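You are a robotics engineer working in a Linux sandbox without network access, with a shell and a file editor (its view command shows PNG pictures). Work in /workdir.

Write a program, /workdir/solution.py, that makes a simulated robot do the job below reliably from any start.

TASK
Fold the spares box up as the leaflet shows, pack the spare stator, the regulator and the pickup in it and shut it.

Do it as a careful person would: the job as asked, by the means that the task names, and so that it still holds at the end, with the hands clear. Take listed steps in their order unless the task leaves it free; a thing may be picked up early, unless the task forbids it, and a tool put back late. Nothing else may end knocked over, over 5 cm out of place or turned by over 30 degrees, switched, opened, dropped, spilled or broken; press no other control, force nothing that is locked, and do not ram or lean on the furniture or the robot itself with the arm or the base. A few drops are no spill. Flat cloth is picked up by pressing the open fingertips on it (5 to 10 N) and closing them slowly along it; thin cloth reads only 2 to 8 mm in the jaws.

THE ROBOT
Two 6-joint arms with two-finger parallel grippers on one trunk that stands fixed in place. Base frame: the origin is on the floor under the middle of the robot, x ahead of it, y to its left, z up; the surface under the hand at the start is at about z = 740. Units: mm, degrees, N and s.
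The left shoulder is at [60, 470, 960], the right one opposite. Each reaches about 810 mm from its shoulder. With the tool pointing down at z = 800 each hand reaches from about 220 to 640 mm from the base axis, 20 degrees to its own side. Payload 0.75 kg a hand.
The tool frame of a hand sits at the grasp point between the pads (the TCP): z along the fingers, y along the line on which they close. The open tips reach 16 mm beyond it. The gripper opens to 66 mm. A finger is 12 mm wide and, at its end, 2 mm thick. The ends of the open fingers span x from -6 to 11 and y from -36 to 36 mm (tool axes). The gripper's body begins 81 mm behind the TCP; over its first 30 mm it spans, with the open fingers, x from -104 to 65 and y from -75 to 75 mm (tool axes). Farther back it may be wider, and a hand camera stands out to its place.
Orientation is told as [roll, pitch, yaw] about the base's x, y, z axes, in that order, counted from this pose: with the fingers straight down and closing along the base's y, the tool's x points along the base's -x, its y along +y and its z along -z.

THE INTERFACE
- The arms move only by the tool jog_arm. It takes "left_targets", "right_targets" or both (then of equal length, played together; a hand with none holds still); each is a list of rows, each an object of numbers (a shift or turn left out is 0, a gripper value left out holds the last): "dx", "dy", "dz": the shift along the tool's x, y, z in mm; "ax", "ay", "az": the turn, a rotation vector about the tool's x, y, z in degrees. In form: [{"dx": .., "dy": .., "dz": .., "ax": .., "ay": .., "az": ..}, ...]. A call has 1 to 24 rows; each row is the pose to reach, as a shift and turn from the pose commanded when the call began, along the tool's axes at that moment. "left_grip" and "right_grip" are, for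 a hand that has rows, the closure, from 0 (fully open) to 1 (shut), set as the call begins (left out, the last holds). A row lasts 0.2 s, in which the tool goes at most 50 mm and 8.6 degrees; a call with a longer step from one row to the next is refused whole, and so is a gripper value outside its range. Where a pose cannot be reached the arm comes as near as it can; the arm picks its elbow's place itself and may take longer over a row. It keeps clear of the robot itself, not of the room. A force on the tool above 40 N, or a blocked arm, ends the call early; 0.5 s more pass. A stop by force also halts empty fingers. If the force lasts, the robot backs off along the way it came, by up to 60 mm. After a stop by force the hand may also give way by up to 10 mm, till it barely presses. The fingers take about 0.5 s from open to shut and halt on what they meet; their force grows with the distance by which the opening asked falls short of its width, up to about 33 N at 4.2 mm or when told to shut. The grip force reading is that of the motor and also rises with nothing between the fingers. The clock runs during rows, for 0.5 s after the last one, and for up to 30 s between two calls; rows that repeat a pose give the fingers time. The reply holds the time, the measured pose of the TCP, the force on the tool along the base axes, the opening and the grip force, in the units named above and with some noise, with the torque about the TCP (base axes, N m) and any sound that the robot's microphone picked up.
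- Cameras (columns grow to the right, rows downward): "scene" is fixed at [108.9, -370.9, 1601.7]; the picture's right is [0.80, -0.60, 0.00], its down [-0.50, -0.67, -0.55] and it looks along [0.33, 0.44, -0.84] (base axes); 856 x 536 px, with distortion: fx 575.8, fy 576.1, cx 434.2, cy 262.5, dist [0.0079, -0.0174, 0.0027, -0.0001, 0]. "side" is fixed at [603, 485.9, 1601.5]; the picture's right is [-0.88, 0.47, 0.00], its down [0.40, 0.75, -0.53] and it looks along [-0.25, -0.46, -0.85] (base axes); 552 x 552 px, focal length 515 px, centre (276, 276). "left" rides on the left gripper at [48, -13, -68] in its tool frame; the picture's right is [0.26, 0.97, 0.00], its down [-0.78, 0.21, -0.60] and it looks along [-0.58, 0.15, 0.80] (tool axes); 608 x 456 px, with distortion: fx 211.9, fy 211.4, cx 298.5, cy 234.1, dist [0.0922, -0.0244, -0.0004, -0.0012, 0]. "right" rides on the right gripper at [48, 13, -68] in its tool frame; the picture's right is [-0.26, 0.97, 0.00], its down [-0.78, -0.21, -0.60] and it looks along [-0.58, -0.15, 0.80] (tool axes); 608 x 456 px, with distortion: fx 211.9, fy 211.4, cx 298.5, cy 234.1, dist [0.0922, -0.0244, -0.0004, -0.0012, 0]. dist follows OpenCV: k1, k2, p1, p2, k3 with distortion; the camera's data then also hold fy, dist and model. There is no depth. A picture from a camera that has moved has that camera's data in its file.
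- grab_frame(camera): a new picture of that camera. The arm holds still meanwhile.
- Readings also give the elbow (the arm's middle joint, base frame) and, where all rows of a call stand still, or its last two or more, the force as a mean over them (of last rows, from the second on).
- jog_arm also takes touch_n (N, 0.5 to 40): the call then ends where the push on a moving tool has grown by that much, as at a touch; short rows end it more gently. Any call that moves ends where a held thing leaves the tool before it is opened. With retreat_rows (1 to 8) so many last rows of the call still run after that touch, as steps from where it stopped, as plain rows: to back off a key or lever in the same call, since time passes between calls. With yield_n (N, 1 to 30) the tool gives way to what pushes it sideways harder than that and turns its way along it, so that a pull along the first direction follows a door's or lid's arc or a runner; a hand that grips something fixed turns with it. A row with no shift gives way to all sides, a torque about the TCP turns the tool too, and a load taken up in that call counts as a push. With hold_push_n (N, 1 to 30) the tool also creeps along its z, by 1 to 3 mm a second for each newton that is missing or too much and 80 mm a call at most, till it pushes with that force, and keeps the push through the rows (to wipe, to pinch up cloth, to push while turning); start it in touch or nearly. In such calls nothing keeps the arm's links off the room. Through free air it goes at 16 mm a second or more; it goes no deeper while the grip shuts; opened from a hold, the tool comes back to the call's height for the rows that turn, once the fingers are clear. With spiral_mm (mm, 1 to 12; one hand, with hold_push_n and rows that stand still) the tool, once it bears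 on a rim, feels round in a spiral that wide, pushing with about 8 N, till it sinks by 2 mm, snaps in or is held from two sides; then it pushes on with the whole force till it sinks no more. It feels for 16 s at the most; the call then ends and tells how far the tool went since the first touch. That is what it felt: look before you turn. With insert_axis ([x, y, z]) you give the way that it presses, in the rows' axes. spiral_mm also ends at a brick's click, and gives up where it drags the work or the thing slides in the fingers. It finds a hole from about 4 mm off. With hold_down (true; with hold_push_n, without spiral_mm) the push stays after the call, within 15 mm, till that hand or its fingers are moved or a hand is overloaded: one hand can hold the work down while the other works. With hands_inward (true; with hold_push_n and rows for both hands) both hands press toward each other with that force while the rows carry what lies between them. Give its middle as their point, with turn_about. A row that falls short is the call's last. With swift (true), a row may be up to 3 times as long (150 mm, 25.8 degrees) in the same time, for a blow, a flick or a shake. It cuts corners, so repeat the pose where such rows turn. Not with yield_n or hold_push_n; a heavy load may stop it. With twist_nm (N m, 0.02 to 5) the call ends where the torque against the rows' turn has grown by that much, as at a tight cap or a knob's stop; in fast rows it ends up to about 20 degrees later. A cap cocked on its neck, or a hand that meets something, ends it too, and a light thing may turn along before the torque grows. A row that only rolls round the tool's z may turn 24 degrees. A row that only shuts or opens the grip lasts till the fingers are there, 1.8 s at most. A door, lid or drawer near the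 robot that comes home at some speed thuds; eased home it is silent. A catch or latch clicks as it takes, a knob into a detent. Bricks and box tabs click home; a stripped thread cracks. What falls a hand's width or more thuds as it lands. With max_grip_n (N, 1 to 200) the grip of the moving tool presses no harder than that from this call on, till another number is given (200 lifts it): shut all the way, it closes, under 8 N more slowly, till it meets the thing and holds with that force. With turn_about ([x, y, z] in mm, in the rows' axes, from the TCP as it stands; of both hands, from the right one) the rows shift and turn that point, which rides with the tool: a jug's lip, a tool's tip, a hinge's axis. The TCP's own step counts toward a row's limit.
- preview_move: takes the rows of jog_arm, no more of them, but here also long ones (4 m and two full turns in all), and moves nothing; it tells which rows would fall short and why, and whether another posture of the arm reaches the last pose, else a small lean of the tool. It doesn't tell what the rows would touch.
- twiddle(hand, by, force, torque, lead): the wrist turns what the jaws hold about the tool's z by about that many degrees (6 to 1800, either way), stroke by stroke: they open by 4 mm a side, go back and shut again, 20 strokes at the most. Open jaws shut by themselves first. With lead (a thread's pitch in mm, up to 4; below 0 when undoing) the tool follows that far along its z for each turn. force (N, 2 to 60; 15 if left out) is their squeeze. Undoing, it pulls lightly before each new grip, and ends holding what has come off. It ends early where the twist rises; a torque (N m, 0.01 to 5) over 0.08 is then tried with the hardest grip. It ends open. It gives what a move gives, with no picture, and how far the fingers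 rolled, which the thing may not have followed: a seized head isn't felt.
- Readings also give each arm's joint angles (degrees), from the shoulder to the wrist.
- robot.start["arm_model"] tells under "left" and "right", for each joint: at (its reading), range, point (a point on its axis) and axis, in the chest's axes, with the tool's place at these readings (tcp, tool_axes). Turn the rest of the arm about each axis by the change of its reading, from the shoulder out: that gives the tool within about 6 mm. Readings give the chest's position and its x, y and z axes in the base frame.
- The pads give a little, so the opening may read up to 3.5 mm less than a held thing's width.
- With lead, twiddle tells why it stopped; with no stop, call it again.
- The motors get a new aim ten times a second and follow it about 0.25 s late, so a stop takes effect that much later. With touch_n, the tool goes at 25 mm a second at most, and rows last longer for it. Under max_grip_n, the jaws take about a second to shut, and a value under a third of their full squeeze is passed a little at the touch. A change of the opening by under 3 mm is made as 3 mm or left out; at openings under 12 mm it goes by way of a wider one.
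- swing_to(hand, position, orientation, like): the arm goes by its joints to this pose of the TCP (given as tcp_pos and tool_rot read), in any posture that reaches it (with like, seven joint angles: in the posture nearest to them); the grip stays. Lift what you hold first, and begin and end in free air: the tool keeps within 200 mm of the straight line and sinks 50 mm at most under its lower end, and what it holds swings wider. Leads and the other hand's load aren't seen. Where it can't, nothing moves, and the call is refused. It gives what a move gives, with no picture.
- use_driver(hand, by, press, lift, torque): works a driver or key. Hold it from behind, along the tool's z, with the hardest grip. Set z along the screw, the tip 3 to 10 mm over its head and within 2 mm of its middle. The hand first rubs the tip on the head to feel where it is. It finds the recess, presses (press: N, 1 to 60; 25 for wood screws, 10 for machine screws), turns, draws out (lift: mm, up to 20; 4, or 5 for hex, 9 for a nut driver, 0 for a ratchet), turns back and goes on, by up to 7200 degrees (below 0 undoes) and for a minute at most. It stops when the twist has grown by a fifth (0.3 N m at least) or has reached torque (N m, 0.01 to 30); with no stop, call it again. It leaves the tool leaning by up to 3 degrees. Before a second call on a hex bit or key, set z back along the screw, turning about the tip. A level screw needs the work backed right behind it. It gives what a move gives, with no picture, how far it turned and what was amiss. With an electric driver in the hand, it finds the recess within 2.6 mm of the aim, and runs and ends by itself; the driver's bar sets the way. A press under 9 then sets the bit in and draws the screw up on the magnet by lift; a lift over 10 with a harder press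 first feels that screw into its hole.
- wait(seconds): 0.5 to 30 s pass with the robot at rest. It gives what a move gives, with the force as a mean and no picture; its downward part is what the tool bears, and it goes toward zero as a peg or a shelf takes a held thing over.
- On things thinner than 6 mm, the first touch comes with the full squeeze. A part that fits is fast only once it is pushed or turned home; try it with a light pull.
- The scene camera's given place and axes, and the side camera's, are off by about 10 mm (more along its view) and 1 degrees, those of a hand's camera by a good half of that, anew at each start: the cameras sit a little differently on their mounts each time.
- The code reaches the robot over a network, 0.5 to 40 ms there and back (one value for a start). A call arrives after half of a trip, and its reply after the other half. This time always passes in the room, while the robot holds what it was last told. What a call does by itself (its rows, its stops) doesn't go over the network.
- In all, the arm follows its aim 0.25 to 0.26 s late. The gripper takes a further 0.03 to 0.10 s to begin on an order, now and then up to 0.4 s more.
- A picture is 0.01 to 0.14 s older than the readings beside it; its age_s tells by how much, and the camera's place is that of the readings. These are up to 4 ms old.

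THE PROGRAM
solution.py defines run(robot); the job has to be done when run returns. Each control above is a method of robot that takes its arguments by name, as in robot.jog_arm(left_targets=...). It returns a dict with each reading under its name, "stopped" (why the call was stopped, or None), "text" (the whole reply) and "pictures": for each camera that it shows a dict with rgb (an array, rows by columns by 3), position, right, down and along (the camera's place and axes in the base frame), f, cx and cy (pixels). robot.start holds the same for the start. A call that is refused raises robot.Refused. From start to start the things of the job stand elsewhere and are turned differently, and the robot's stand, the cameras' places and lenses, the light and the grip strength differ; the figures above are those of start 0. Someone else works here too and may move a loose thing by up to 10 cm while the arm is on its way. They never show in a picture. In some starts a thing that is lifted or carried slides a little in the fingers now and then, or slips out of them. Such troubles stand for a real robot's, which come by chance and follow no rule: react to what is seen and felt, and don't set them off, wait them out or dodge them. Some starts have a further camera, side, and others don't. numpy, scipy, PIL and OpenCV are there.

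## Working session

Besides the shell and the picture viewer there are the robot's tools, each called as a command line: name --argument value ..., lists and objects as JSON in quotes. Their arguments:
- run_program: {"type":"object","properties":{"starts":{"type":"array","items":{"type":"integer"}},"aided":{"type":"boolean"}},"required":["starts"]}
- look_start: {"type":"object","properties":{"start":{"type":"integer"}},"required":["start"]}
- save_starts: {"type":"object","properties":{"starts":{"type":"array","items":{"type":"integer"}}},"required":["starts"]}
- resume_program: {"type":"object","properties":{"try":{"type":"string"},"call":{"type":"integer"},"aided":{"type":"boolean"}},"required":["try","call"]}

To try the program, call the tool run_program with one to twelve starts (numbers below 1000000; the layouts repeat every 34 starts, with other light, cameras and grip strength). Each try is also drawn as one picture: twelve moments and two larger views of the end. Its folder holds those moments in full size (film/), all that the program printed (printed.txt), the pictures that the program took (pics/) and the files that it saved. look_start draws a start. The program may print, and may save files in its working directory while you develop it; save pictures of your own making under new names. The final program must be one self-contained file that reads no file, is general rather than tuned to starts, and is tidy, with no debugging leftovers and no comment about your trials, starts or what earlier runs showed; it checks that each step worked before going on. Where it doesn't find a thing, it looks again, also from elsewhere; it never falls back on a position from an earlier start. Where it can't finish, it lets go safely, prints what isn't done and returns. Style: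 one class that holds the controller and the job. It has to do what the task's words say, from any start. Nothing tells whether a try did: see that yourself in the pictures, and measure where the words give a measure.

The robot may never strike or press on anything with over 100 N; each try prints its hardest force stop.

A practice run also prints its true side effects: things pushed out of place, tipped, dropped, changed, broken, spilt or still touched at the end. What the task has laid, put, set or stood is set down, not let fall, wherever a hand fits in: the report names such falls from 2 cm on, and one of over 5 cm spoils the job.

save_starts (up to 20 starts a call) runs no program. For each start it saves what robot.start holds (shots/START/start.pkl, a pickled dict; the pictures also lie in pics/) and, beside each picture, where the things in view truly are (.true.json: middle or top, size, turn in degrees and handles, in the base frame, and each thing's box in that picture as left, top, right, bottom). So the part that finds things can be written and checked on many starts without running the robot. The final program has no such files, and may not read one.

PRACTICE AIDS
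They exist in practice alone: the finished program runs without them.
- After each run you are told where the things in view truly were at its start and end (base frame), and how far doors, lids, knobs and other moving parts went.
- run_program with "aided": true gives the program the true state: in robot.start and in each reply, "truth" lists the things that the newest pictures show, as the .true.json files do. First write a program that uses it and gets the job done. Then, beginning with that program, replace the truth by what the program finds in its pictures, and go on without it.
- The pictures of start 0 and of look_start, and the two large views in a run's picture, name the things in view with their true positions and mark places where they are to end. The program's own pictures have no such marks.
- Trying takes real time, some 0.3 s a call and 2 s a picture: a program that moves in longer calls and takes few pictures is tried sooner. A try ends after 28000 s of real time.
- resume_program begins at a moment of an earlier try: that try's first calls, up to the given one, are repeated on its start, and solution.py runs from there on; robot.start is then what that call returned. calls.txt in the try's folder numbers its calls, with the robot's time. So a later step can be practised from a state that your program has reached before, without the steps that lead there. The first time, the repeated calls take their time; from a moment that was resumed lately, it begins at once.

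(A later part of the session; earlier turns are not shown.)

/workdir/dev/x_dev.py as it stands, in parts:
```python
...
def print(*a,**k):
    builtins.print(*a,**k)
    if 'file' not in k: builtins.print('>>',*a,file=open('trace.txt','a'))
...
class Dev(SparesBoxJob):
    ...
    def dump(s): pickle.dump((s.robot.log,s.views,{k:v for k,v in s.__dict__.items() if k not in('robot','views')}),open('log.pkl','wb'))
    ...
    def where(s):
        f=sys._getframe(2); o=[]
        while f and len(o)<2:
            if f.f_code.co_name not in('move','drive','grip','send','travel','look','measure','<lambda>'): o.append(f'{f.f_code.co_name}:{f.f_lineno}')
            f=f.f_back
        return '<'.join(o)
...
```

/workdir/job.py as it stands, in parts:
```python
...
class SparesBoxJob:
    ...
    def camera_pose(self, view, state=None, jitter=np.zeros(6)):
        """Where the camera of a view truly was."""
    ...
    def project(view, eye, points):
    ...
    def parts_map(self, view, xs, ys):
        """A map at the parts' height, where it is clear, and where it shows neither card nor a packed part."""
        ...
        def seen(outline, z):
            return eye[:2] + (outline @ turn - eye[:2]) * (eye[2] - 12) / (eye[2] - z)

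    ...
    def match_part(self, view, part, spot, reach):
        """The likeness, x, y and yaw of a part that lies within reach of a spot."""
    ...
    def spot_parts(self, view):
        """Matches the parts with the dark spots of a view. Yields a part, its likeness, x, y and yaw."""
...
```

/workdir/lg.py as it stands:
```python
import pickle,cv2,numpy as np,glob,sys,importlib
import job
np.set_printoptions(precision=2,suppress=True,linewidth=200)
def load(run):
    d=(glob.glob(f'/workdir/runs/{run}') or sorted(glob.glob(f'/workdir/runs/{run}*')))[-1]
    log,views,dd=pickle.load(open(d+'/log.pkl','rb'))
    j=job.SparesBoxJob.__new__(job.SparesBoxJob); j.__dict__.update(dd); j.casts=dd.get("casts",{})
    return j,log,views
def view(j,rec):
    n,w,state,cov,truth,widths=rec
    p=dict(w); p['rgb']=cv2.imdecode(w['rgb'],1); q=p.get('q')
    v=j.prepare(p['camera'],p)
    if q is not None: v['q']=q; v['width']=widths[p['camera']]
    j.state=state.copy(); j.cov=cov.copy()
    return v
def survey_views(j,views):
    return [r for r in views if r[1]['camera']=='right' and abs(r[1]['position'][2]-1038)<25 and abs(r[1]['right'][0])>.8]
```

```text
truly, at the start (base frame, mm): spares box middle [385.0, 11.0, 741.0], turned 21.0 degrees; spare stator middle [524.0, -324.0, 753.0], turned -143.0 degrees; spares box inside top [384.0, 13.0, 743.0], turned 21.0 degrees; regulator middle [374.0, -292.0, 751.0], turned 101.0 degrees; pickup middle [486.0, -209.0, 750.0], turned 10.0 degrees; spares box back wall middle [349.0, 107.0, 741.0], turned to -0.0 degrees (shut 90.0, open 0.0); spares box left side middle [270.0, -31.0, 741.0], turned to 0.0 degrees (shut 90.0, open 0.0); spares box left back ear middle [235.0, 64.0, 741.0], turned to 0.0 degrees (shut 90.0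, open 0.0); spares box front wall middle [421.0, -84.0, 741.0], turned to -0.0 degrees (shut 90.0, open 0.0); spares box right side middle [499.0, 54.0, 741.0], turned to 0.0 degrees (shut 90.0, open 0.0); spares box right back ear middle [463.0, 150.0, 741.0], turned to 0.0 degrees (shut 90.0, open 0.0); spares box wall top middle [431.0, -111.0, 741.0], turned to -0.0 degrees (shut 90.0, open 0.0); spares box left front ear middle [306.0, -127.0, 741.0], turned to -0.0 degrees (shut 90.0, open 0.0); spares box lid middle [315.0, 198.0, 741.0], turned to 0.0 degrees (shut 90.0, open 0.0); spares box left lid wing middle [209.0, 162.0, 741.0], turned to 0.0 degrees (shut 90.0, open 0.0); spares box inner wall middle [441.0, -138.0, 741.0], turned to -0.0 degrees (shut 90.0, open 0.0)
truly, at the end (base frame, mm): spares box middle [392.0, -80.0, 741.0], turned 3.0 degrees; spares box inside top [392.0, -78.0, 743.0], turned 3.0 degrees; spares box wall top middle [395.0, -153.0, 793.0], turned to 80.2 degrees (shut 90.0, open 0.0); spares box front wall middle [396.0, -156.0, 767.0], turned to 89.5 degrees (shut 90.0, open 0.0); spares box inner wall middle [395.0, -149.0, 769.0], turned to 98.8 degrees (shut 90.0, open 0.0); spares box lid flap middle [395.0, -145.0, 772.0], turned to 87.3 degrees (shut 90.0, open 0.0); spares box lid middle [392.0, -72.0, 793.0], turned to 92.3 degrees (shut 90.0, open 0.0); spares box left lid wing middle [299.0, -80.0, 773.0], turned to 88.3 degrees (shut 90.0, open 0.0); spares box left side middle [295.0, -84.0, 767.0], turned to 89.8 degrees (shut 90.0, open 0.0); spares box right lid wing middle [484.0, -71.0, 773.0], turned to 89.1 degrees (shut 90.0, open 0.0); spares box right side middle [488.0, -75.0, 767.0], turned to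 89.8 degrees (shut 90.0, open 0.0); spares box back wall middle [388.0, -2.0, 767.0], turned to 87.5 degrees (shut 90.0, open 0.0); leaflet middle [693.0, 198.0, 873.0], turned -99.0 degrees; nozzle middle [410.0, -695.0, 764.0], turned 90.0 degrees
truly, parts that move: spares box back wall turns from 90 (shut) to 0 (open) degrees: -0 at the start, -2.7 to 90.5 on the way, 87.5 at the end; spares box left side turns from 90 (shut) to 0 (open) degrees: 0 at the start, 0 to 161.1 on the way, 89.8 at the end; spares box left back ear turns from 90 (shut) to 0 (open) degrees: 0 at the start, -78.3 to 163.1 on the way, 89.4 at the end; spares box front wall turns from 90 (shut) to 0 (open) degrees: -0 at the start, -3 to 90.6 on the way, 89.5 at the end; spares box right side turns from 90 (shut) to 0 (open) degrees: 0 at the start, 0 to 161.1 on the way, 89.8 at the end; spares box right back ear turns from 90 (shut) to 0 (open) degrees: 0 at the start, -78.4 to 164 on the way, 89.4 at the end; spares box wall top turns from 90 (shut) to 0 (open) degrees: -0 at the start, -0.5 to 98.5 on the way, 80.2 at the end; spares box left front ear turns from 90 (shut) to 0 (open) degrees: -0 at the start, -78.3 to 163.4 on the way, 89.6 at the end
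DONE 736

start 267: the program ran to its end; ended at 1028 s after 728 calls; force stops 0; side effects: none; picture: runs/088_start267/film.png
truly, at the start (base frame, mm): spares box middle [328.0, 116.0, 741.0], turned 19.0 degrees; spare stator middle [325.0, -299.0, 753.0], turned -151.0 degrees; spares box inside top [328.0, 118.0, 743.0], turned 19.0 degrees; regulator middle [359.0, -182.0, 751.0], turned -76.0 degrees; pickup middle [484.0, -172.0, 750.0], turned -163.0 degrees; spares box left side middle [213.0, 77.0, 741.0], turned to 0.0 degrees (shut 90.0, open 0.0); spares box left front ear middle [246.0, -20.0, 741.0], turned to -0.0 degrees (shut 90.0, open 0.0); spares box front wall middle [361.0, 20.0, 741.0], turned to -0.0 degrees (shut 90.0, open 0.0); spares box wall top middle [371.0, -8.0, 741.0], turned to -0.0 degrees (shut 90.0, open 0.0); spares box inner wall middle [380.0, -34.0, 741.0], turned to -0.0 degrees (shut 90.0, open 0.0); spares box left back ear middle [180.0, 173.0, 741.0], turned to 0.0 degrees (shut 90.0, open 0.0); spares box back wall middle [295.0, 213.0, 741.0], turned to -0.0 degrees (shut 90.0, open 0.0); spares box right side middle [444.0, 156.0, 741.0], turned to 0.0 degrees (shut 90.0, open 0.0); spares box right front ear middle [477.0, 59.0, 741.0], turned to -0.0 degrees (shut 90.0, open 0.0); spares box right back ear middle [411.0, 252.0, 741.0], turned to 0.0 degrees (shut 90.0, open 0.0); spares box left lid wing middle [157.0, 272.0, 741.0], turned to 0.0 degrees (shut 90.0, open 0.0)
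truly, at the end (base frame, mm): spares box middle [391.0, -79.0, 741.0], turned 1.0 degrees; spares box inside top [391.0, -77.0, 743.0], turned 1.0 degrees; spares box wall top middle [393.0, -152.0, 793.0], turned to 80.8 degrees (shut 90.0, open 0.0); spares box front wall middle [393.0, -156.0, 767.0], turned to 89.5 degrees (shut 90.0, open 0.0); spares box inner wall middle [393.0, -149.0, 768.0], turned to 98.3 degrees (shut 90.0, open 0.0); spares box lid flap middle [393.0, -144.0, 772.0], turned to 87.3 degrees (shut 90.0, open 0.0); spares box lid middle [391.0, -72.0, 793.0], turned to 92.3 degrees (shut 90.0, open 0.0); spares box left lid wing middle [299.0, -77.0, 773.0], turned to 88.0 degrees (shut 90.0, open 0.0); spares box left side middle [295.0, -81.0, 767.0], turned to 89.9 degrees (shut 90.0, open 0.0); spares box right lid wing middle [483.0, -73.0, 773.0], turned to 89.3 degrees (shut 90.0, open 0.0); spares box right side middle [488.0, -77.0, 767.0], turned to 89.8 degrees (shut 90.0, open 0.0); spares box back wall middle [389.0, -1.0, 767.0], turned to 87.5 degrees (shut 90.0, open 0.0); leaflet middle [647.0, 120.0, 873.0], turned -81.0 degrees; nozzle middle [360.0, -645.0, 764.0], turned 90.0 degrees; nozzle cap middle [276.0, -654.0, 757.0], turned 93.0 degrees; primer bottle middle [445.0, -675.0, 785.0], turned -90.0 degrees
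truly, parts that move: spares box left side turns from 90 (shut) to 0 (open) degrees: 0 at the start, 0 to 161.8 on the way, 89.9 at the end; spares box left front ear turns from 90 (shut) to 0 (open) degrees: -0 at the start, -78.9 to 163 on the way, 89.6 at the end; spares box front wall turns from 90 (shut) to 0 (open) degrees: -0 at the start, -2.5 to 90.6 on the way, 89.5 at the end; spares box wall top turns from 90 (shut) to 0 (open) degrees: -0 at the start, -0.6 to 98.4 on the way, 80.8 at the end; spares box inner wall turns from 90 (shut) to 0 (open) degrees: -0 at the start, -0 to 108.5 on the way, 98.3 at the end; spares box left back ear turns from 90 (shut) to 0 (open) degrees: 0 at the start, -78.9 to 163.3 on the way, 89.5 at the end; spares box back wall turns from 90 (shut) to 0 (open) degrees: -0 at the start, -1.8 to 90.5 on the way, 87.5 at the end; spares box right side turns from 90 (shut) to 0 (open) degrees: 0 at the start, 0 to 161.3 on the way, 89.8 at the end
DONE 728

start 271: the program ran to its end; ended at 1197 s after 859 calls; force stops 0; side effects: none; picture: runs/088_start271/film.png
truly, at the start (base frame, mm): spares box middle [462.0, 182.0, 741.0], turned -10.0 degrees; spare stator middle [611.0, -156.0, 753.0], turned 25.0 degrees; spares box inside top [463.0, 184.0, 743.0], turned -10.0 degrees; regulator middle [451.0, -85.0, 751.0], turned 62.0 degrees; pickup middle [326.0, -34.0, 750.0], turned 108.0 degrees; spares box left side middle [342.0, 204.0, 741.0], turned to 0.0 degrees (shut 90.0, open 0.0); spares box left back ear middle [361.0, 304.0, 741.0], turned to 0.0 degrees (shut 90.0, open 0.0); spares box back wall middle [481.0, 283.0, 741.0], turned to -0.0 degrees (shut 90.0, open 0.0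); spares box left front ear middle [324.0, 103.0, 741.0], turned to -0.0 degrees (shut 90.0, open 0.0); spares box front wall middle [444.0, 82.0, 741.0], turned to -0.0 degrees (shut 90.0, open 0.0); spares box left lid wing middle [389.0, 401.0, 741.0], turned to 0.0 degrees (shut 90.0, open 0.0); spares box lid middle [498.0, 378.0, 741.0], turned to 0.0 degrees (shut 90.0, open 0.0); spares box wall top middle [439.0, 53.0, 741.0], turned to -0.0 degrees (shut 90.0, open 0.0); spares box right side middle [583.0, 160.0, 741.0], turned to 0.0 degrees (shut 90.0, open 0.0); spares box right back ear middle [601.0, 261.0, 741.0], turned to 0.0 degrees (shut 90.0, open 0.0); spares box inner wall middle [434.0, 25.0, 741.0], turned to -0.0 degrees (shut 90.0, open 0.0)
truly, at the end (base frame, mm): spares box middle [391.0, -82.0, 741.0], turned 1.0 degrees; spares box inside top [391.0, -81.0, 743.0], turned 1.0 degrees; spares box wall top middle [393.0, -156.0, 793.0], turned to 79.7 degrees (shut 90.0, open 0.0); spares box front wall middle [393.0, -159.0, 767.0], turned to 89.5 degrees (shut 90.0, open 0.0); spares box lid flap middle [393.0, -148.0, 773.0], turned to 87.6 degrees (shut 90.0, open 0.0); spares box inner wall middle [393.0, -152.0, 769.0], turned to 99.4 degrees (shut 90.0, open 0.0); spares box lid middle [391.0, -75.0, 793.0], turned to 92.0 degrees (shut 90.0, open 0.0); spares box left lid wing middle [299.0, -80.0, 774.0], turned to 89.2 degrees (shut 90.0, open 0.0); spares box left side middle [295.0, -84.0, 767.0], turned to 89.9 degrees (shut 90.0, open 0.0); spares box right lid wing middle [484.0, -77.0, 774.0], turned to 89.5 degrees (shut 90.0, open 0.0); spares box right side middle [488.0, -81.0, 767.0], turned to 89.8 degrees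 (shut 90.0, open 0.0); nozzle cap middle [360.0, -554.0, 757.0], turned 90.0 degrees; nozzle cap middle [426.0, -554.0, 757.0], turned 93.0 degrees; spares box back wall middle [390.0, -5.0, 767.0], turned to 87.5 degrees (shut 90.0, open 0.0); nozzle middle [510.0, -545.0, 764.0], turned 90.0 degrees; nozzle middle [510.0, -595.0, 764.0], turned 90.0 degrees
truly, parts that move: spares box left side turns from 90 (shut) to 0 (open) degrees: 0 at the start, 0 to 161.7 on the way, 89.9 at the end; spares box left back ear turns from 90 (shut) to 0 (open) degrees: 0 at the start, -78.9 to 164.1 on the way, 89.5 at the end; spares box back wall turns from 90 (shut) to 0 (open) degrees: -0 at the start, -2.4 to 90.5 on the way, 87.5 at the end; spares box left front ear turns from 90 (shut) to 0 (open) degrees: -0 at the start, -78.9 to 163.1 on the way, 89.6 at the end; spares box front wall turns from 90 (shut) to 0 (open) degrees: -0 at the start, -3.4 to 90.6 on the way, 89.5 at the end; spares box left lid wing turns from 90 (shut) to 0 (open) degrees: 0 at the start, 0 to 172 on the way, 89.2 at the end; spares box lid turns from 90 (shut) to 0 (open) degrees: 0 at the start, -0.2 to 92.5 on the way, 92 at the end; spares box wall top turns from 90 (shut) to 0 (open) degrees: -0 at the start, -0.6 to 98.4 on the way, 79.7 at the end
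DONE 859

start 273: the program ran to its end; ended at 1259 s after 899 calls; force stops 0; side effects: none; picture: runs/088_start273/film.png
truly, at the start (base frame, mm): spares box middle [404.0, 87.0, 741.0], turned 31.0 degrees; spare stator middle [602.0, -245.0, 753.0], turned 18.0 degrees; spares box inside top [403.0, 88.0, 743.0], turned 31.0 degrees; regulator middle [363.0, -229.0, 751.0], turned 75.0 degrees; pickup middle [431.0, -190.0, 750.0], turned -82.0 degrees; spares box left side middle [299.0, 24.0, 741.0], turned to 0.0 degrees (shut 90.0, open 0.0); spares box left front ear middle [353.0, -64.0, 741.0], turned to -0.0 degrees (shut 90.0, open 0.0); spares box left back ear middle [247.0, 111.0, 741.0], turned to 0.0 degrees (shut 90.0, open 0.0); spares box inner wall middle [486.0, -50.0, 741.0], turned to -0.0 degrees (shut 90.0, open 0.0); spares box wall top middle [472.0, -25.0, 741.0], turned to -0.0 degrees (shut 90.0, open 0.0); spares box back wall middle [351.0, 174.0, 741.0], turned to -0.0 degrees (shut 90.0, open 0.0); spares box front wall middle [457.0, -1.0, 741.0], turned to -0.0 degrees (shut 90.0, open 0.0); spares box left lid wing middle [204.0, 203.0, 741.0], turned to 0.0 degrees (shut 90.0, open 0.0); spares box lid middle [301.0, 257.0, 741.0], turned to -0.0 degrees (shut 90.0, open 0.0); spares box right side middle [509.0, 150.0, 741.0], turned to -0.0 degrees (shut 90.0, open 0.0); spares box right back ear middle [456.0, 237.0, 741.0], turned to 0.0 degrees (shut 90.0, open 0.0)
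truly, at the end (base frame, mm): spares box middle [394.0, -81.0, 741.0], turned 0.0 degrees; spares box inside top [394.0, -80.0, 743.0], turned 0.0 degrees; spares box wall top middle [394.0, -155.0, 793.0], turned to 80.6 degrees (shut 90.0, open 0.0); spares box front wall middle [394.0, -158.0, 767.0], turned to 89.5 degrees (shut 90.0, open 0.0); spares box lid flap middle [394.0, -147.0, 774.0], turned to 88.1 degrees (shut 90.0, open 0.0); spares box inner wall middle [394.0, -151.0, 769.0], turned to 98.4 degrees (shut 90.0, open 0.0); spares box lid middle [394.0, -74.0, 794.0], turned to 91.4 degrees (shut 90.0, open 0.0); spares box left lid wing middle [302.0, -78.0, 774.0], turned to 89.5 degrees (shut 90.0, open 0.0); spares box left side middle [297.0, -82.0, 767.0], turned to 89.5 degrees (shut 90.0, open 0.0); spares box right lid wing middle [486.0, -78.0, 774.0], turned to 89.8 degrees (shut 90.0, open 0.0); spares box right side middle [491.0, -81.0, 767.0], turned to 89.5 degrees (shut 90.0, open 0.0); spares box back wall middle [394.0, -4.0, 767.0], turned to 87.4 degrees (shut 90.0, open 0.0); nozzle cap middle [376.0, -654.0, 757.0], turned 93.0 degrees; nozzle cap middle [310.0, -654.0, 757.0], turned 90.0 degrees; nozzle middle [460.0, -645.0, 764.0], turned 90.0 degrees; leaflet middle [757.0, 216.0, 873.0], turned -90.0 degrees
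truly, parts that move: spares box left side turns from 90 (shut) to 0 (open) degrees: 0 at the start, 0 to 161.7 on the way, 89.5 at the end; spares box left front ear turns from 90 (shut) to 0 (open) degrees: -0 at the start, -78.9 to 162.4 on the way, 89.6 at the end; spares box left back ear turns from 90 (shut) to 0 (open) degrees: 0 at the start, -78.9 to 163.6 on the way, 89.4 at the end; spares box inner wall turns from 90 (shut) to 0 (open) degrees: -0 at the start, -0 to 106.5 on the way, 98.4 at the end; spares box wall top turns from 90 (shut) to 0 (open) degrees: -0 at the start, -0.6 to 98.4 on the way, 80.6 at the end; spares box back wall turns from 90 (shut) to 0 (open) degrees: -0 at the start, -2.4 to 90.5 on the way, 87.4 at the end; spares box front wall turns from 90 (shut) to 0 (open) degrees: -0 at the start, -3.3 to 90.6 on the way, 89.5 at the end; spares box left lid wing turns from 90 (shut) to 0 (open) degrees: 0 at the start, 0 to 172 on the way, 89.5 at the end
Trying to pack the stator: the jaws missed the stator.
Trying to pack the stator: the stator isn't where it was.
DONE 899
```

```bash
cd /workdir; sed -n '/===== 3/,$p' runs/088_start244/trace.txt | sed -E 's/ +/ /g' | cut -c1-170 | head -40; echo; grep -E "^[0-9]+ (P|S|LETGO|edge|=====)|^>>" runs/088_start249/trace.txt | sed -E 's/ +/ /g' | cut -c1-190
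```

```text
61 ===== 3 move the regulator out of the way ('regulator',) 111.0 45:58
67 P regulator 0.84 [ 523. -111.] err -18,14,1 tilt 0
70 pick:1365<set_aside:1409 r tip [ 257.5 -212.6 22.3] miss [ -2.6 -2.8 -16.3] F [-6. -7. 15.] w 65.4
71 pick:1370<set_aside:1409 r tip [ 256.3 -211. 41. ] miss [-1.4 -4.4 -3. ] F [ 3. 3. -2.] w 65.9
77 pick:1365<set_aside:1409 r tip [ 265.3 -213.8 22.1] miss [ -4.4 -1.3 -16.1] F [-7. -7. 17.] w 65.2
78 pick:1370<set_aside:1409 r tip [ 260.3 -219. 32.5] miss [0.5 3.9 5.5] F [ 0. 1. -2.] w 65.9
84 pick:1365<set_aside:1409 r tip [ 269.8 -212. 22.1] miss [ -3. -2.9 -16.1] F [-2. -3. 16.] w 65.4
85 pick:1370<set_aside:1409 r tip [ 266.9 -214.2 40.2] miss [-0.1 -0.7 -2.2] F [ 1. -0. -2.] w 65.9
>> Trying to move the regulator out of the way: the fingers don't get round the regulator.
85 LETGO None
>> Trying to move the regulator out of the way: the right arm can't reach [ 534. -115. 851.].
86 LETGO None
>> Trying to move the regulator out of the way: the right arm can't reach [ 535. -115. 851.].
87 LETGO None
>> Trying to move the regulator out of the way: the right arm can't reach [ 535. -115. 852.].
88 LETGO None
>> Trying to move the regulator out of the way: the right arm can't reach [ 535. -115. 852.].
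>> GAVE UP 3 move the regulator out of the way 89

0 ===== 0 find the blank () 0.0 42:51
30 ===== 1 find the parts () 42.2 44:28
40 S pickup 0.92 [ 382. -144.] err -1,0,1 tilt 0 | stator 0.82 [ 421. -254.] err 1,0,1 tilt 0 | regulator 0.69 [ 310. -161.] err 10,-3,179 tilt 0
48 S pickup 0.92 [ 382. -144.] err -1,0,1 tilt 0 | stator 0.83 [ 421. -252.] err 1,2,1 tilt 0 | regulator 0.69 [ 310. -161.] err 10,-3,179 tilt 0
49 edge 202.0 vacant 361 [ 300. -410.] [ 600. -250.]
49 ===== 2 move the stator out of the way ('stator',) 111.6 46:23
49 ===== 3 move the regulator out of the way ('regulator',) 111.6 46:23
54 P regulator 0.59 [ 299. -155.] err -1,3,1 tilt 0
56 P regulator 0.38 [ 282. -164.] err 47,-25,12 tilt 0
>> Trying to move the regulator out of the way: the regulator isn't where it was.
56 LETGO None
74 S pickup 0.92 [ 382. -145.] err -1,-1,3 tilt 0 | stator 0.83 [ 421. -253.] err 1,1,1 tilt 0 | regulator 0.45 [712. -82.] err 477,57,-58 tilt 0
82 S pickup 0.92 [ 382. -145.] err -1,-1,3 tilt 0 | stator 0.83 [ 420. -253.] err 0,1,1 tilt 0 | regulator 0.45 [712. -82.] err 477,57,-58 tilt 0
94 S pickup 0.94 [ 382. -144.] err -1,0,1 tilt 0 | stator 0.84 [ 421. -253.] err 1,1,1 tilt 0 | regulator 0.46 [ 236. -140.] err 1,-1,2 tilt 0
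>> Trying to move the regulator out of the way: not all parts are to be seen.
94 LETGO None
111 S pickup 0.92 [ 382. -145.] err -1,-1,1 tilt 0 | stator 0.82 [ 421. -254.] err 1,0,1 tilt 0 | regulator 0.36 [ 284. -174.] err 49,-35,2 tilt 0
119 S pickup 0.92 [ 382. -145.] err -1,-1,1 tilt 0 | stator 0.84 [ 421. -254.] err 1,0,1 tilt 0 | regulator 0.38 [643. -80.] err 408,59,-64 tilt 0
131 S pickup 0.95 [ 383. -144.] err 0,0,1 tilt 0 | stator 0.84 [ 421. -254.] err 1,0,1 tilt 0 | regulator 0.38 [643. -80.] err 408,59,-64 tilt 0
>> Trying to move the regulator out of the way: not all parts are to be seen.
131 LETGO None
147 S pickup 0.92 [ 383. -145.] err 0,-1,1 tilt 0 | stator 0.82 [ 422. -254.] err 2,0,1 tilt 0 | regulator 0.37 [ 286. -174.] err 51,-35,2 tilt 0
155 S pickup 0.92 [ 383. -145.] err 0,-1,1 tilt 0 | stator 0.84 [ 421. -254.] err 1,0,1 tilt 0 | regulator 0.37 [648. -79.] err 413,60,-66 tilt 0
167 S pickup 0.95 [ 383. -144.] err 0,0,-1 tilt 0 | stator 0.84 [ 421. -254.] err 1,0,1 tilt 0 | regulator 0.39 [ 245. -142.] err 10,-3,-180 tilt 0
>> Trying to move the regulator out of the way: not all parts are to be seen.
167 LETGO None
183 S pickup 0.92 [ 384. -145.] err 1,-1,1 tilt 0 | stator 0.82 [ 423. -254.] err 3,0,1 tilt 0 | regulator 0.34 [ 286. -173.] err 51,-34,4 tilt 0
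191 S pickup 0.92 [ 384. -145.] err 1,-1,1 tilt 0 | stator 0.83 [ 422. -254.] err 2,0,1 tilt 0 | regulator 0.38 [647. -79.] err 412,60,-64 tilt 0
203 S pickup 0.94 [ 384. -144.] err 1,0,-1 tilt 0 | stator 0.83 [ 422. -254.] err 2,0,1 tilt 0 | regulator 0.69 [ 237. -140.] err 2,-1,0 tilt 0
>> Trying to move the regulator out of the way: the regulator is out of reach.
>> GAVE UP 3 move the regulator out of the way 205
```

```bash
cd /workdir; cat > t50.py <<'P'
from lg import *
j,log,views=load('088_start249')
ims=[]
for r in views:
    if 56<=r[0]<=94 and r[1]['camera']=='right' or 195<=r[0]<=203:
        v=view(j,r); t=r[4]['regulator']; eye=j.camera_pose(v); px=j.project(v,eye,np.array(t['centre']))
        if 0<px[0]<608 and 0<px[1]<456:
            m=j.match_part(v,'regulator',np.r_[t['centre'][:2],0],24); 
            sp=[]; j.match_part=lambda v,p,s,re:sp.append(s); list(j.spot_parts(v)); del j.match_part
            d=min([np.hypot(*(np.array(s)-t['centre'][:2])) for s in sp]+[999])
            print(r[0],eye[0].round(),np.round(m,2),'peak',round(d))
            c=np.clip(px.astype(int),80,(608-80,456-80)); im=cv2.resize(v['rgb'][c[1]-80:c[1]+80,c[0]-80:c[0]+80,::-1],None,fx=1.5,fy=1.5); cv2.putText(im,str(r[0]),(3,16),0,.55,(0,255,255),2); ims.append(im)
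ims+=[0*ims[0]]*(-len(ims)%6)
cv2.imwrite('m.png',np.vstack([np.hstack(ims[i:i+6]) for i in range(0,len(ims),6)]))
P
python3 t50.py
```

```text
68 [ 361. -393. 1041.] [   0.  235. -139.    0.] peak 147
70 [ 359. -297. 1040.] [   0.  235. -139.    0.] peak 83
72 [ 360. -205. 1043.] [   0.31  233.   -138.    256.  ] peak 33
78 [ 420. -231. 1043.] [   0.  235. -139.    0.] peak 34
80 [ 420. -338. 1041.] [   0.  235. -139.    0.] peak 124
82 [ 419. -445. 1041.] [   0.  235. -139.    0.] peak 149
84 [ 301. -524. 1042.] [   0.  235. -139.    0.] peak 225
86 [ 301. -424. 1041.] [   0.74  234.   -139.    252.  ] peak 20
88 [ 297. -322. 1042.] [   0.  235. -139.    0.] peak 29
90 [ 302. -223. 1041.] [   0.51  234.   -139.    254.  ] peak 31
92 [ 301. -124. 1040.] [   0.  235. -139.    0.] peak 31
195 [ 299. -424. 1042.] [   0.  235. -139.    0.] peak 26
197 [ 300. -321. 1041.] [   0.  235. -139.    0.] peak 28
199 [ 299. -225. 1041.] [   0.53  237.   -139.    254.  ] peak 35
201 [ 302. -124. 1041.] [   0.  235. -139.    0.] peak 33
```

View /workdir/m.png

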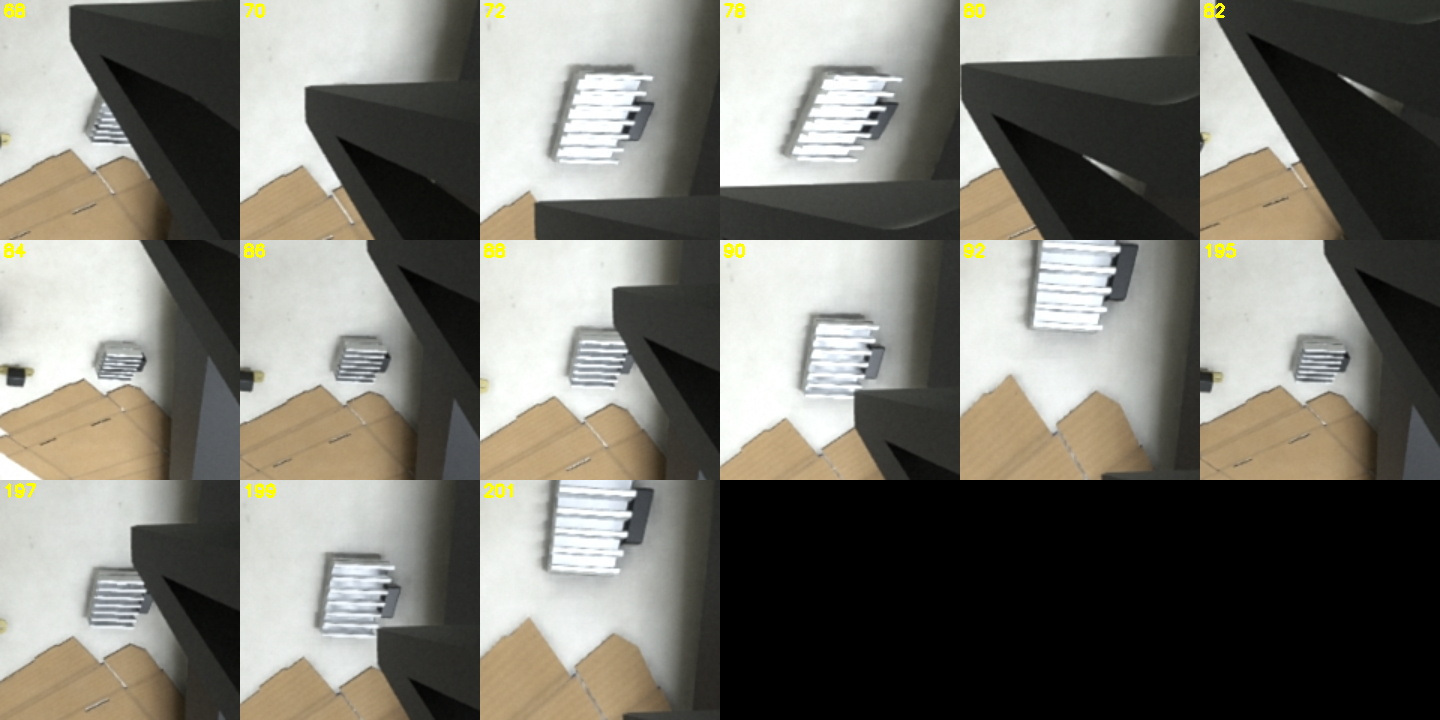

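```bash
cd /workdir; ls shots | wc -l; python3 - <<'P'
import json,glob,pickle,numpy as np
L={}
for d in glob.glob('shots/*'):
    s=int(d.split('/')[-1])%34
    for f in glob.glob(d+'/**/*.true.json',recursive=True):
        J=json.load(open(f)); J=J if isinstance(J,list) else J.get('things',J)
        for t in J:
            n=t['name'].replace('spare ','')
            if n in('stator','regulator','pickup','spares box','leaflet'): L.setdefault(s,{})[n]=[*t['centre'][:2],t['yaw']]
print(len(L),[ (s,len(v)) for s,v in L.items() if len(v)<5])
pickle.dump(L,open('layouts.pkl','wb'))
for p in('stator','regulator','pickup','leaflet'):
    a=np.array([v[p] for v in L.values() if p in v]); print(p,a.min(0),a.max(0),np.sort(np.hypot(a[:,0]-60,a[:,1]+470))[-5:].round())
d=pickle.load(open('runs/088_start244/log.pkl','rb'))[2]; print(d['links']['right'])
P
```

```text
34
34 [(3, 4), (23, 4), (33, 4), (5, 4), (17, 4), (26, 4), (27, 4), (21, 4), (9, 4), (2, 4), (25, 4), (13, 4), (6, 4), (14, 4), (19, 4), (30, 4), (24, 4), (7, 4), (0, 4), (31, 4), (22, 4), (20, 4), (10, 4), (18, 4), (15, 4), (32, 4), (12, 4), (16, 4), (4, 4), (1, 4), (28, 4)]
stator [ 314. -413. -163.] [615. -44. 180.] [609. 617. 629. 634. 646.]
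regulator [ 285. -410. -168.] [518. -57. 177.] [477. 520. 549. 584. 614.]
pickup [ 269. -378. -178.] [546.   3. 164.] [518. 537. 554. 593. 606.]
leaflet [612.  97. -90.] [690. 139. -81.] [822. 832. 848.]
{'shoulder': array([  60., -470.,  960.]), 'upper': np.float64(305.835920061722), 'fore': np.float64(300.05822767949496), 'hand': np.float64(199.7452577514428), 'axes': array([[ 1.00002972e+00, -8.39154126e-04, -8.60578765e-04],
       [ 9.14533556e-04,  1.00001030e+00, -5.58739996e-05],
       [ 8.16556190e-04,  1.17679643e-04,  1.00002357e+00]]), 'signs': array([1., 1., 1., 1., 1., 1.]), 'lean': array([ 1.12121577e+01, -1.56280618e-03]), 'limits': array([[-175.,  175.],
       [-104.,   70.],
       [   2.,  178.],
       [-175.,  175.],
       [-105.,  126.],
       [-175.,  175.]])}
```

```bash
cd /workdir; cat > t51.py <<'P'
# survey views with true places -> spot finder variants
from lg import *
import glob,os
D=[]
for d in sorted(glob.glob('runs/08[3578]*')):
    d=os.path.basename(d)
    try: j,log,views=load(d)
    except Exception as e: continue
    j.casts={}; seen=set(); j.packed=set()
    for r in views:
        if r[1]['camera'] not in seen: seen.add(r[1]['camera']); view(j,r)
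    for r in views:
        if r[1]['camera']=='right' and abs(r[1]['position'][2]-1038)<25 and abs(r[1]['right'][0])>.8 and 30<r[0]<210:
            v=view(j,r); xs, ys = np.arange(200, 720, 2.0), np.arange(-650, 400, 2.0)
            image,valid,plain=j.parts_map(v,xs,ys)
            T={p:t['centre'][:2] for p in j.PARTS for t in [r[4].get({'stator':'spare stator'}.get(p,p))] if t and t['call']>=r[0]}
            if np.hypot(v['position'][0]-340,v['position'][1]+348)>15: D.append((d,r[0],image.max(2).astype(np.float16),valid,plain,v['position'],T,j.edge))
pickle.dump(D,open('/tmp/spots.pkl','wb')); print(len(D))
P
python3 t51.py; cat > t52.py <<'P'
import pickle,cv2,numpy as np
D=pickle.load(open('/tmp/spots.pkl','rb'))
xs, ys = np.arange(200, 720, 2.0), np.arange(-650, 400, 2.0)
def peaks(L,valid,plain,pos,edge,mode):
    if mode>0: plain=plain&(xs>edge+4)
    light = np.where(plain, L, np.percentile(L[valid], 70))
    ground = cv2.medianBlur(np.clip(200 * light, 0, 255).astype(np.uint8), 71) / 200
    s=np.clip(0.88 - light / (ground + 0.01), 0, 0.25)
    if mode>1:
        inner=cv2.erode(np.uint8(plain),np.ones((5,5)))
        g=cv2.morphologyEx(light,cv2.MORPH_GRADIENT,np.ones((3,3)))/(ground+.01)
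        t=np.clip(g-0.1,0,0.25)*inner
        s=(s+t)/2 if mode==2 else t
    dark = cv2.GaussianBlur(s * (ground > 0.4), (0, 0), 7)
    near = valid & (np.hypot(xs[None] - pos[0], ys[:, None] - pos[1]) < 330)
    P = np.argwhere((dark == cv2.dilate(dark, np.ones((25, 25)))) & (dark > 0.025) & near)
    return [(xs[i],ys[j]) for j,i in sorted(P, key=lambda peak: -dark[tuple(peak)])[:8]]
for mode in range(4):
    E={}; n=0
    for d,c,L,valid,plain,pos,T,edge in D:
        P=peaks(L.astype(np.float32),valid,plain,pos,edge,mode); n+=len(P)
        for p,t in T.items():
            i,j=int((t[0]-200)/2),int((t[1]+650)/2)
            if valid[j-25:j+25,max(0,i-25):i+25].mean()>.85 and np.hypot(t[0]-pos[0],t[1]-pos[1])<300:
                E.setdefault(p,[]).append(min([np.abs(np.subtract(q,t)).max() for q in P]+[99]))
    print(mode,round(n/len(D),1),{p:(len(e),np.percentile(e,(50,90)).round().tolist(),int((np.array(e)>22).sum()),int((np.array(e)>30).sum())) for p,e in E.items()})
P
python3 t52.py
```

```text
266
0 5.1 {'stator': (114, [8.0, 14.0], 1, 0), 'regulator': (112, [17.0, 25.0], 31, 2), 'pickup': (130, [4.0, 10.0], 0, 0)}
1 3.9 {'stator': (114, [8.0, 14.0], 1, 0), 'regulator': (112, [17.0, 26.0], 31, 2), 'pickup': (130, [4.0, 10.0], 0, 0)}
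2 3.4 {'stator': (114, [11.0, 19.0], 3, 0), 'regulator': (112, [10.0, 22.0], 11, 0), 'pickup': (130, [4.0, 10.0], 0, 0)}
3 3.1 {'stator': (114, [20.0, 32.0], 43, 17), 'regulator': (112, [6.0, 19.0], 10, 0), 'pickup': (130, [6.0, 12.0], 0, 0)}
```

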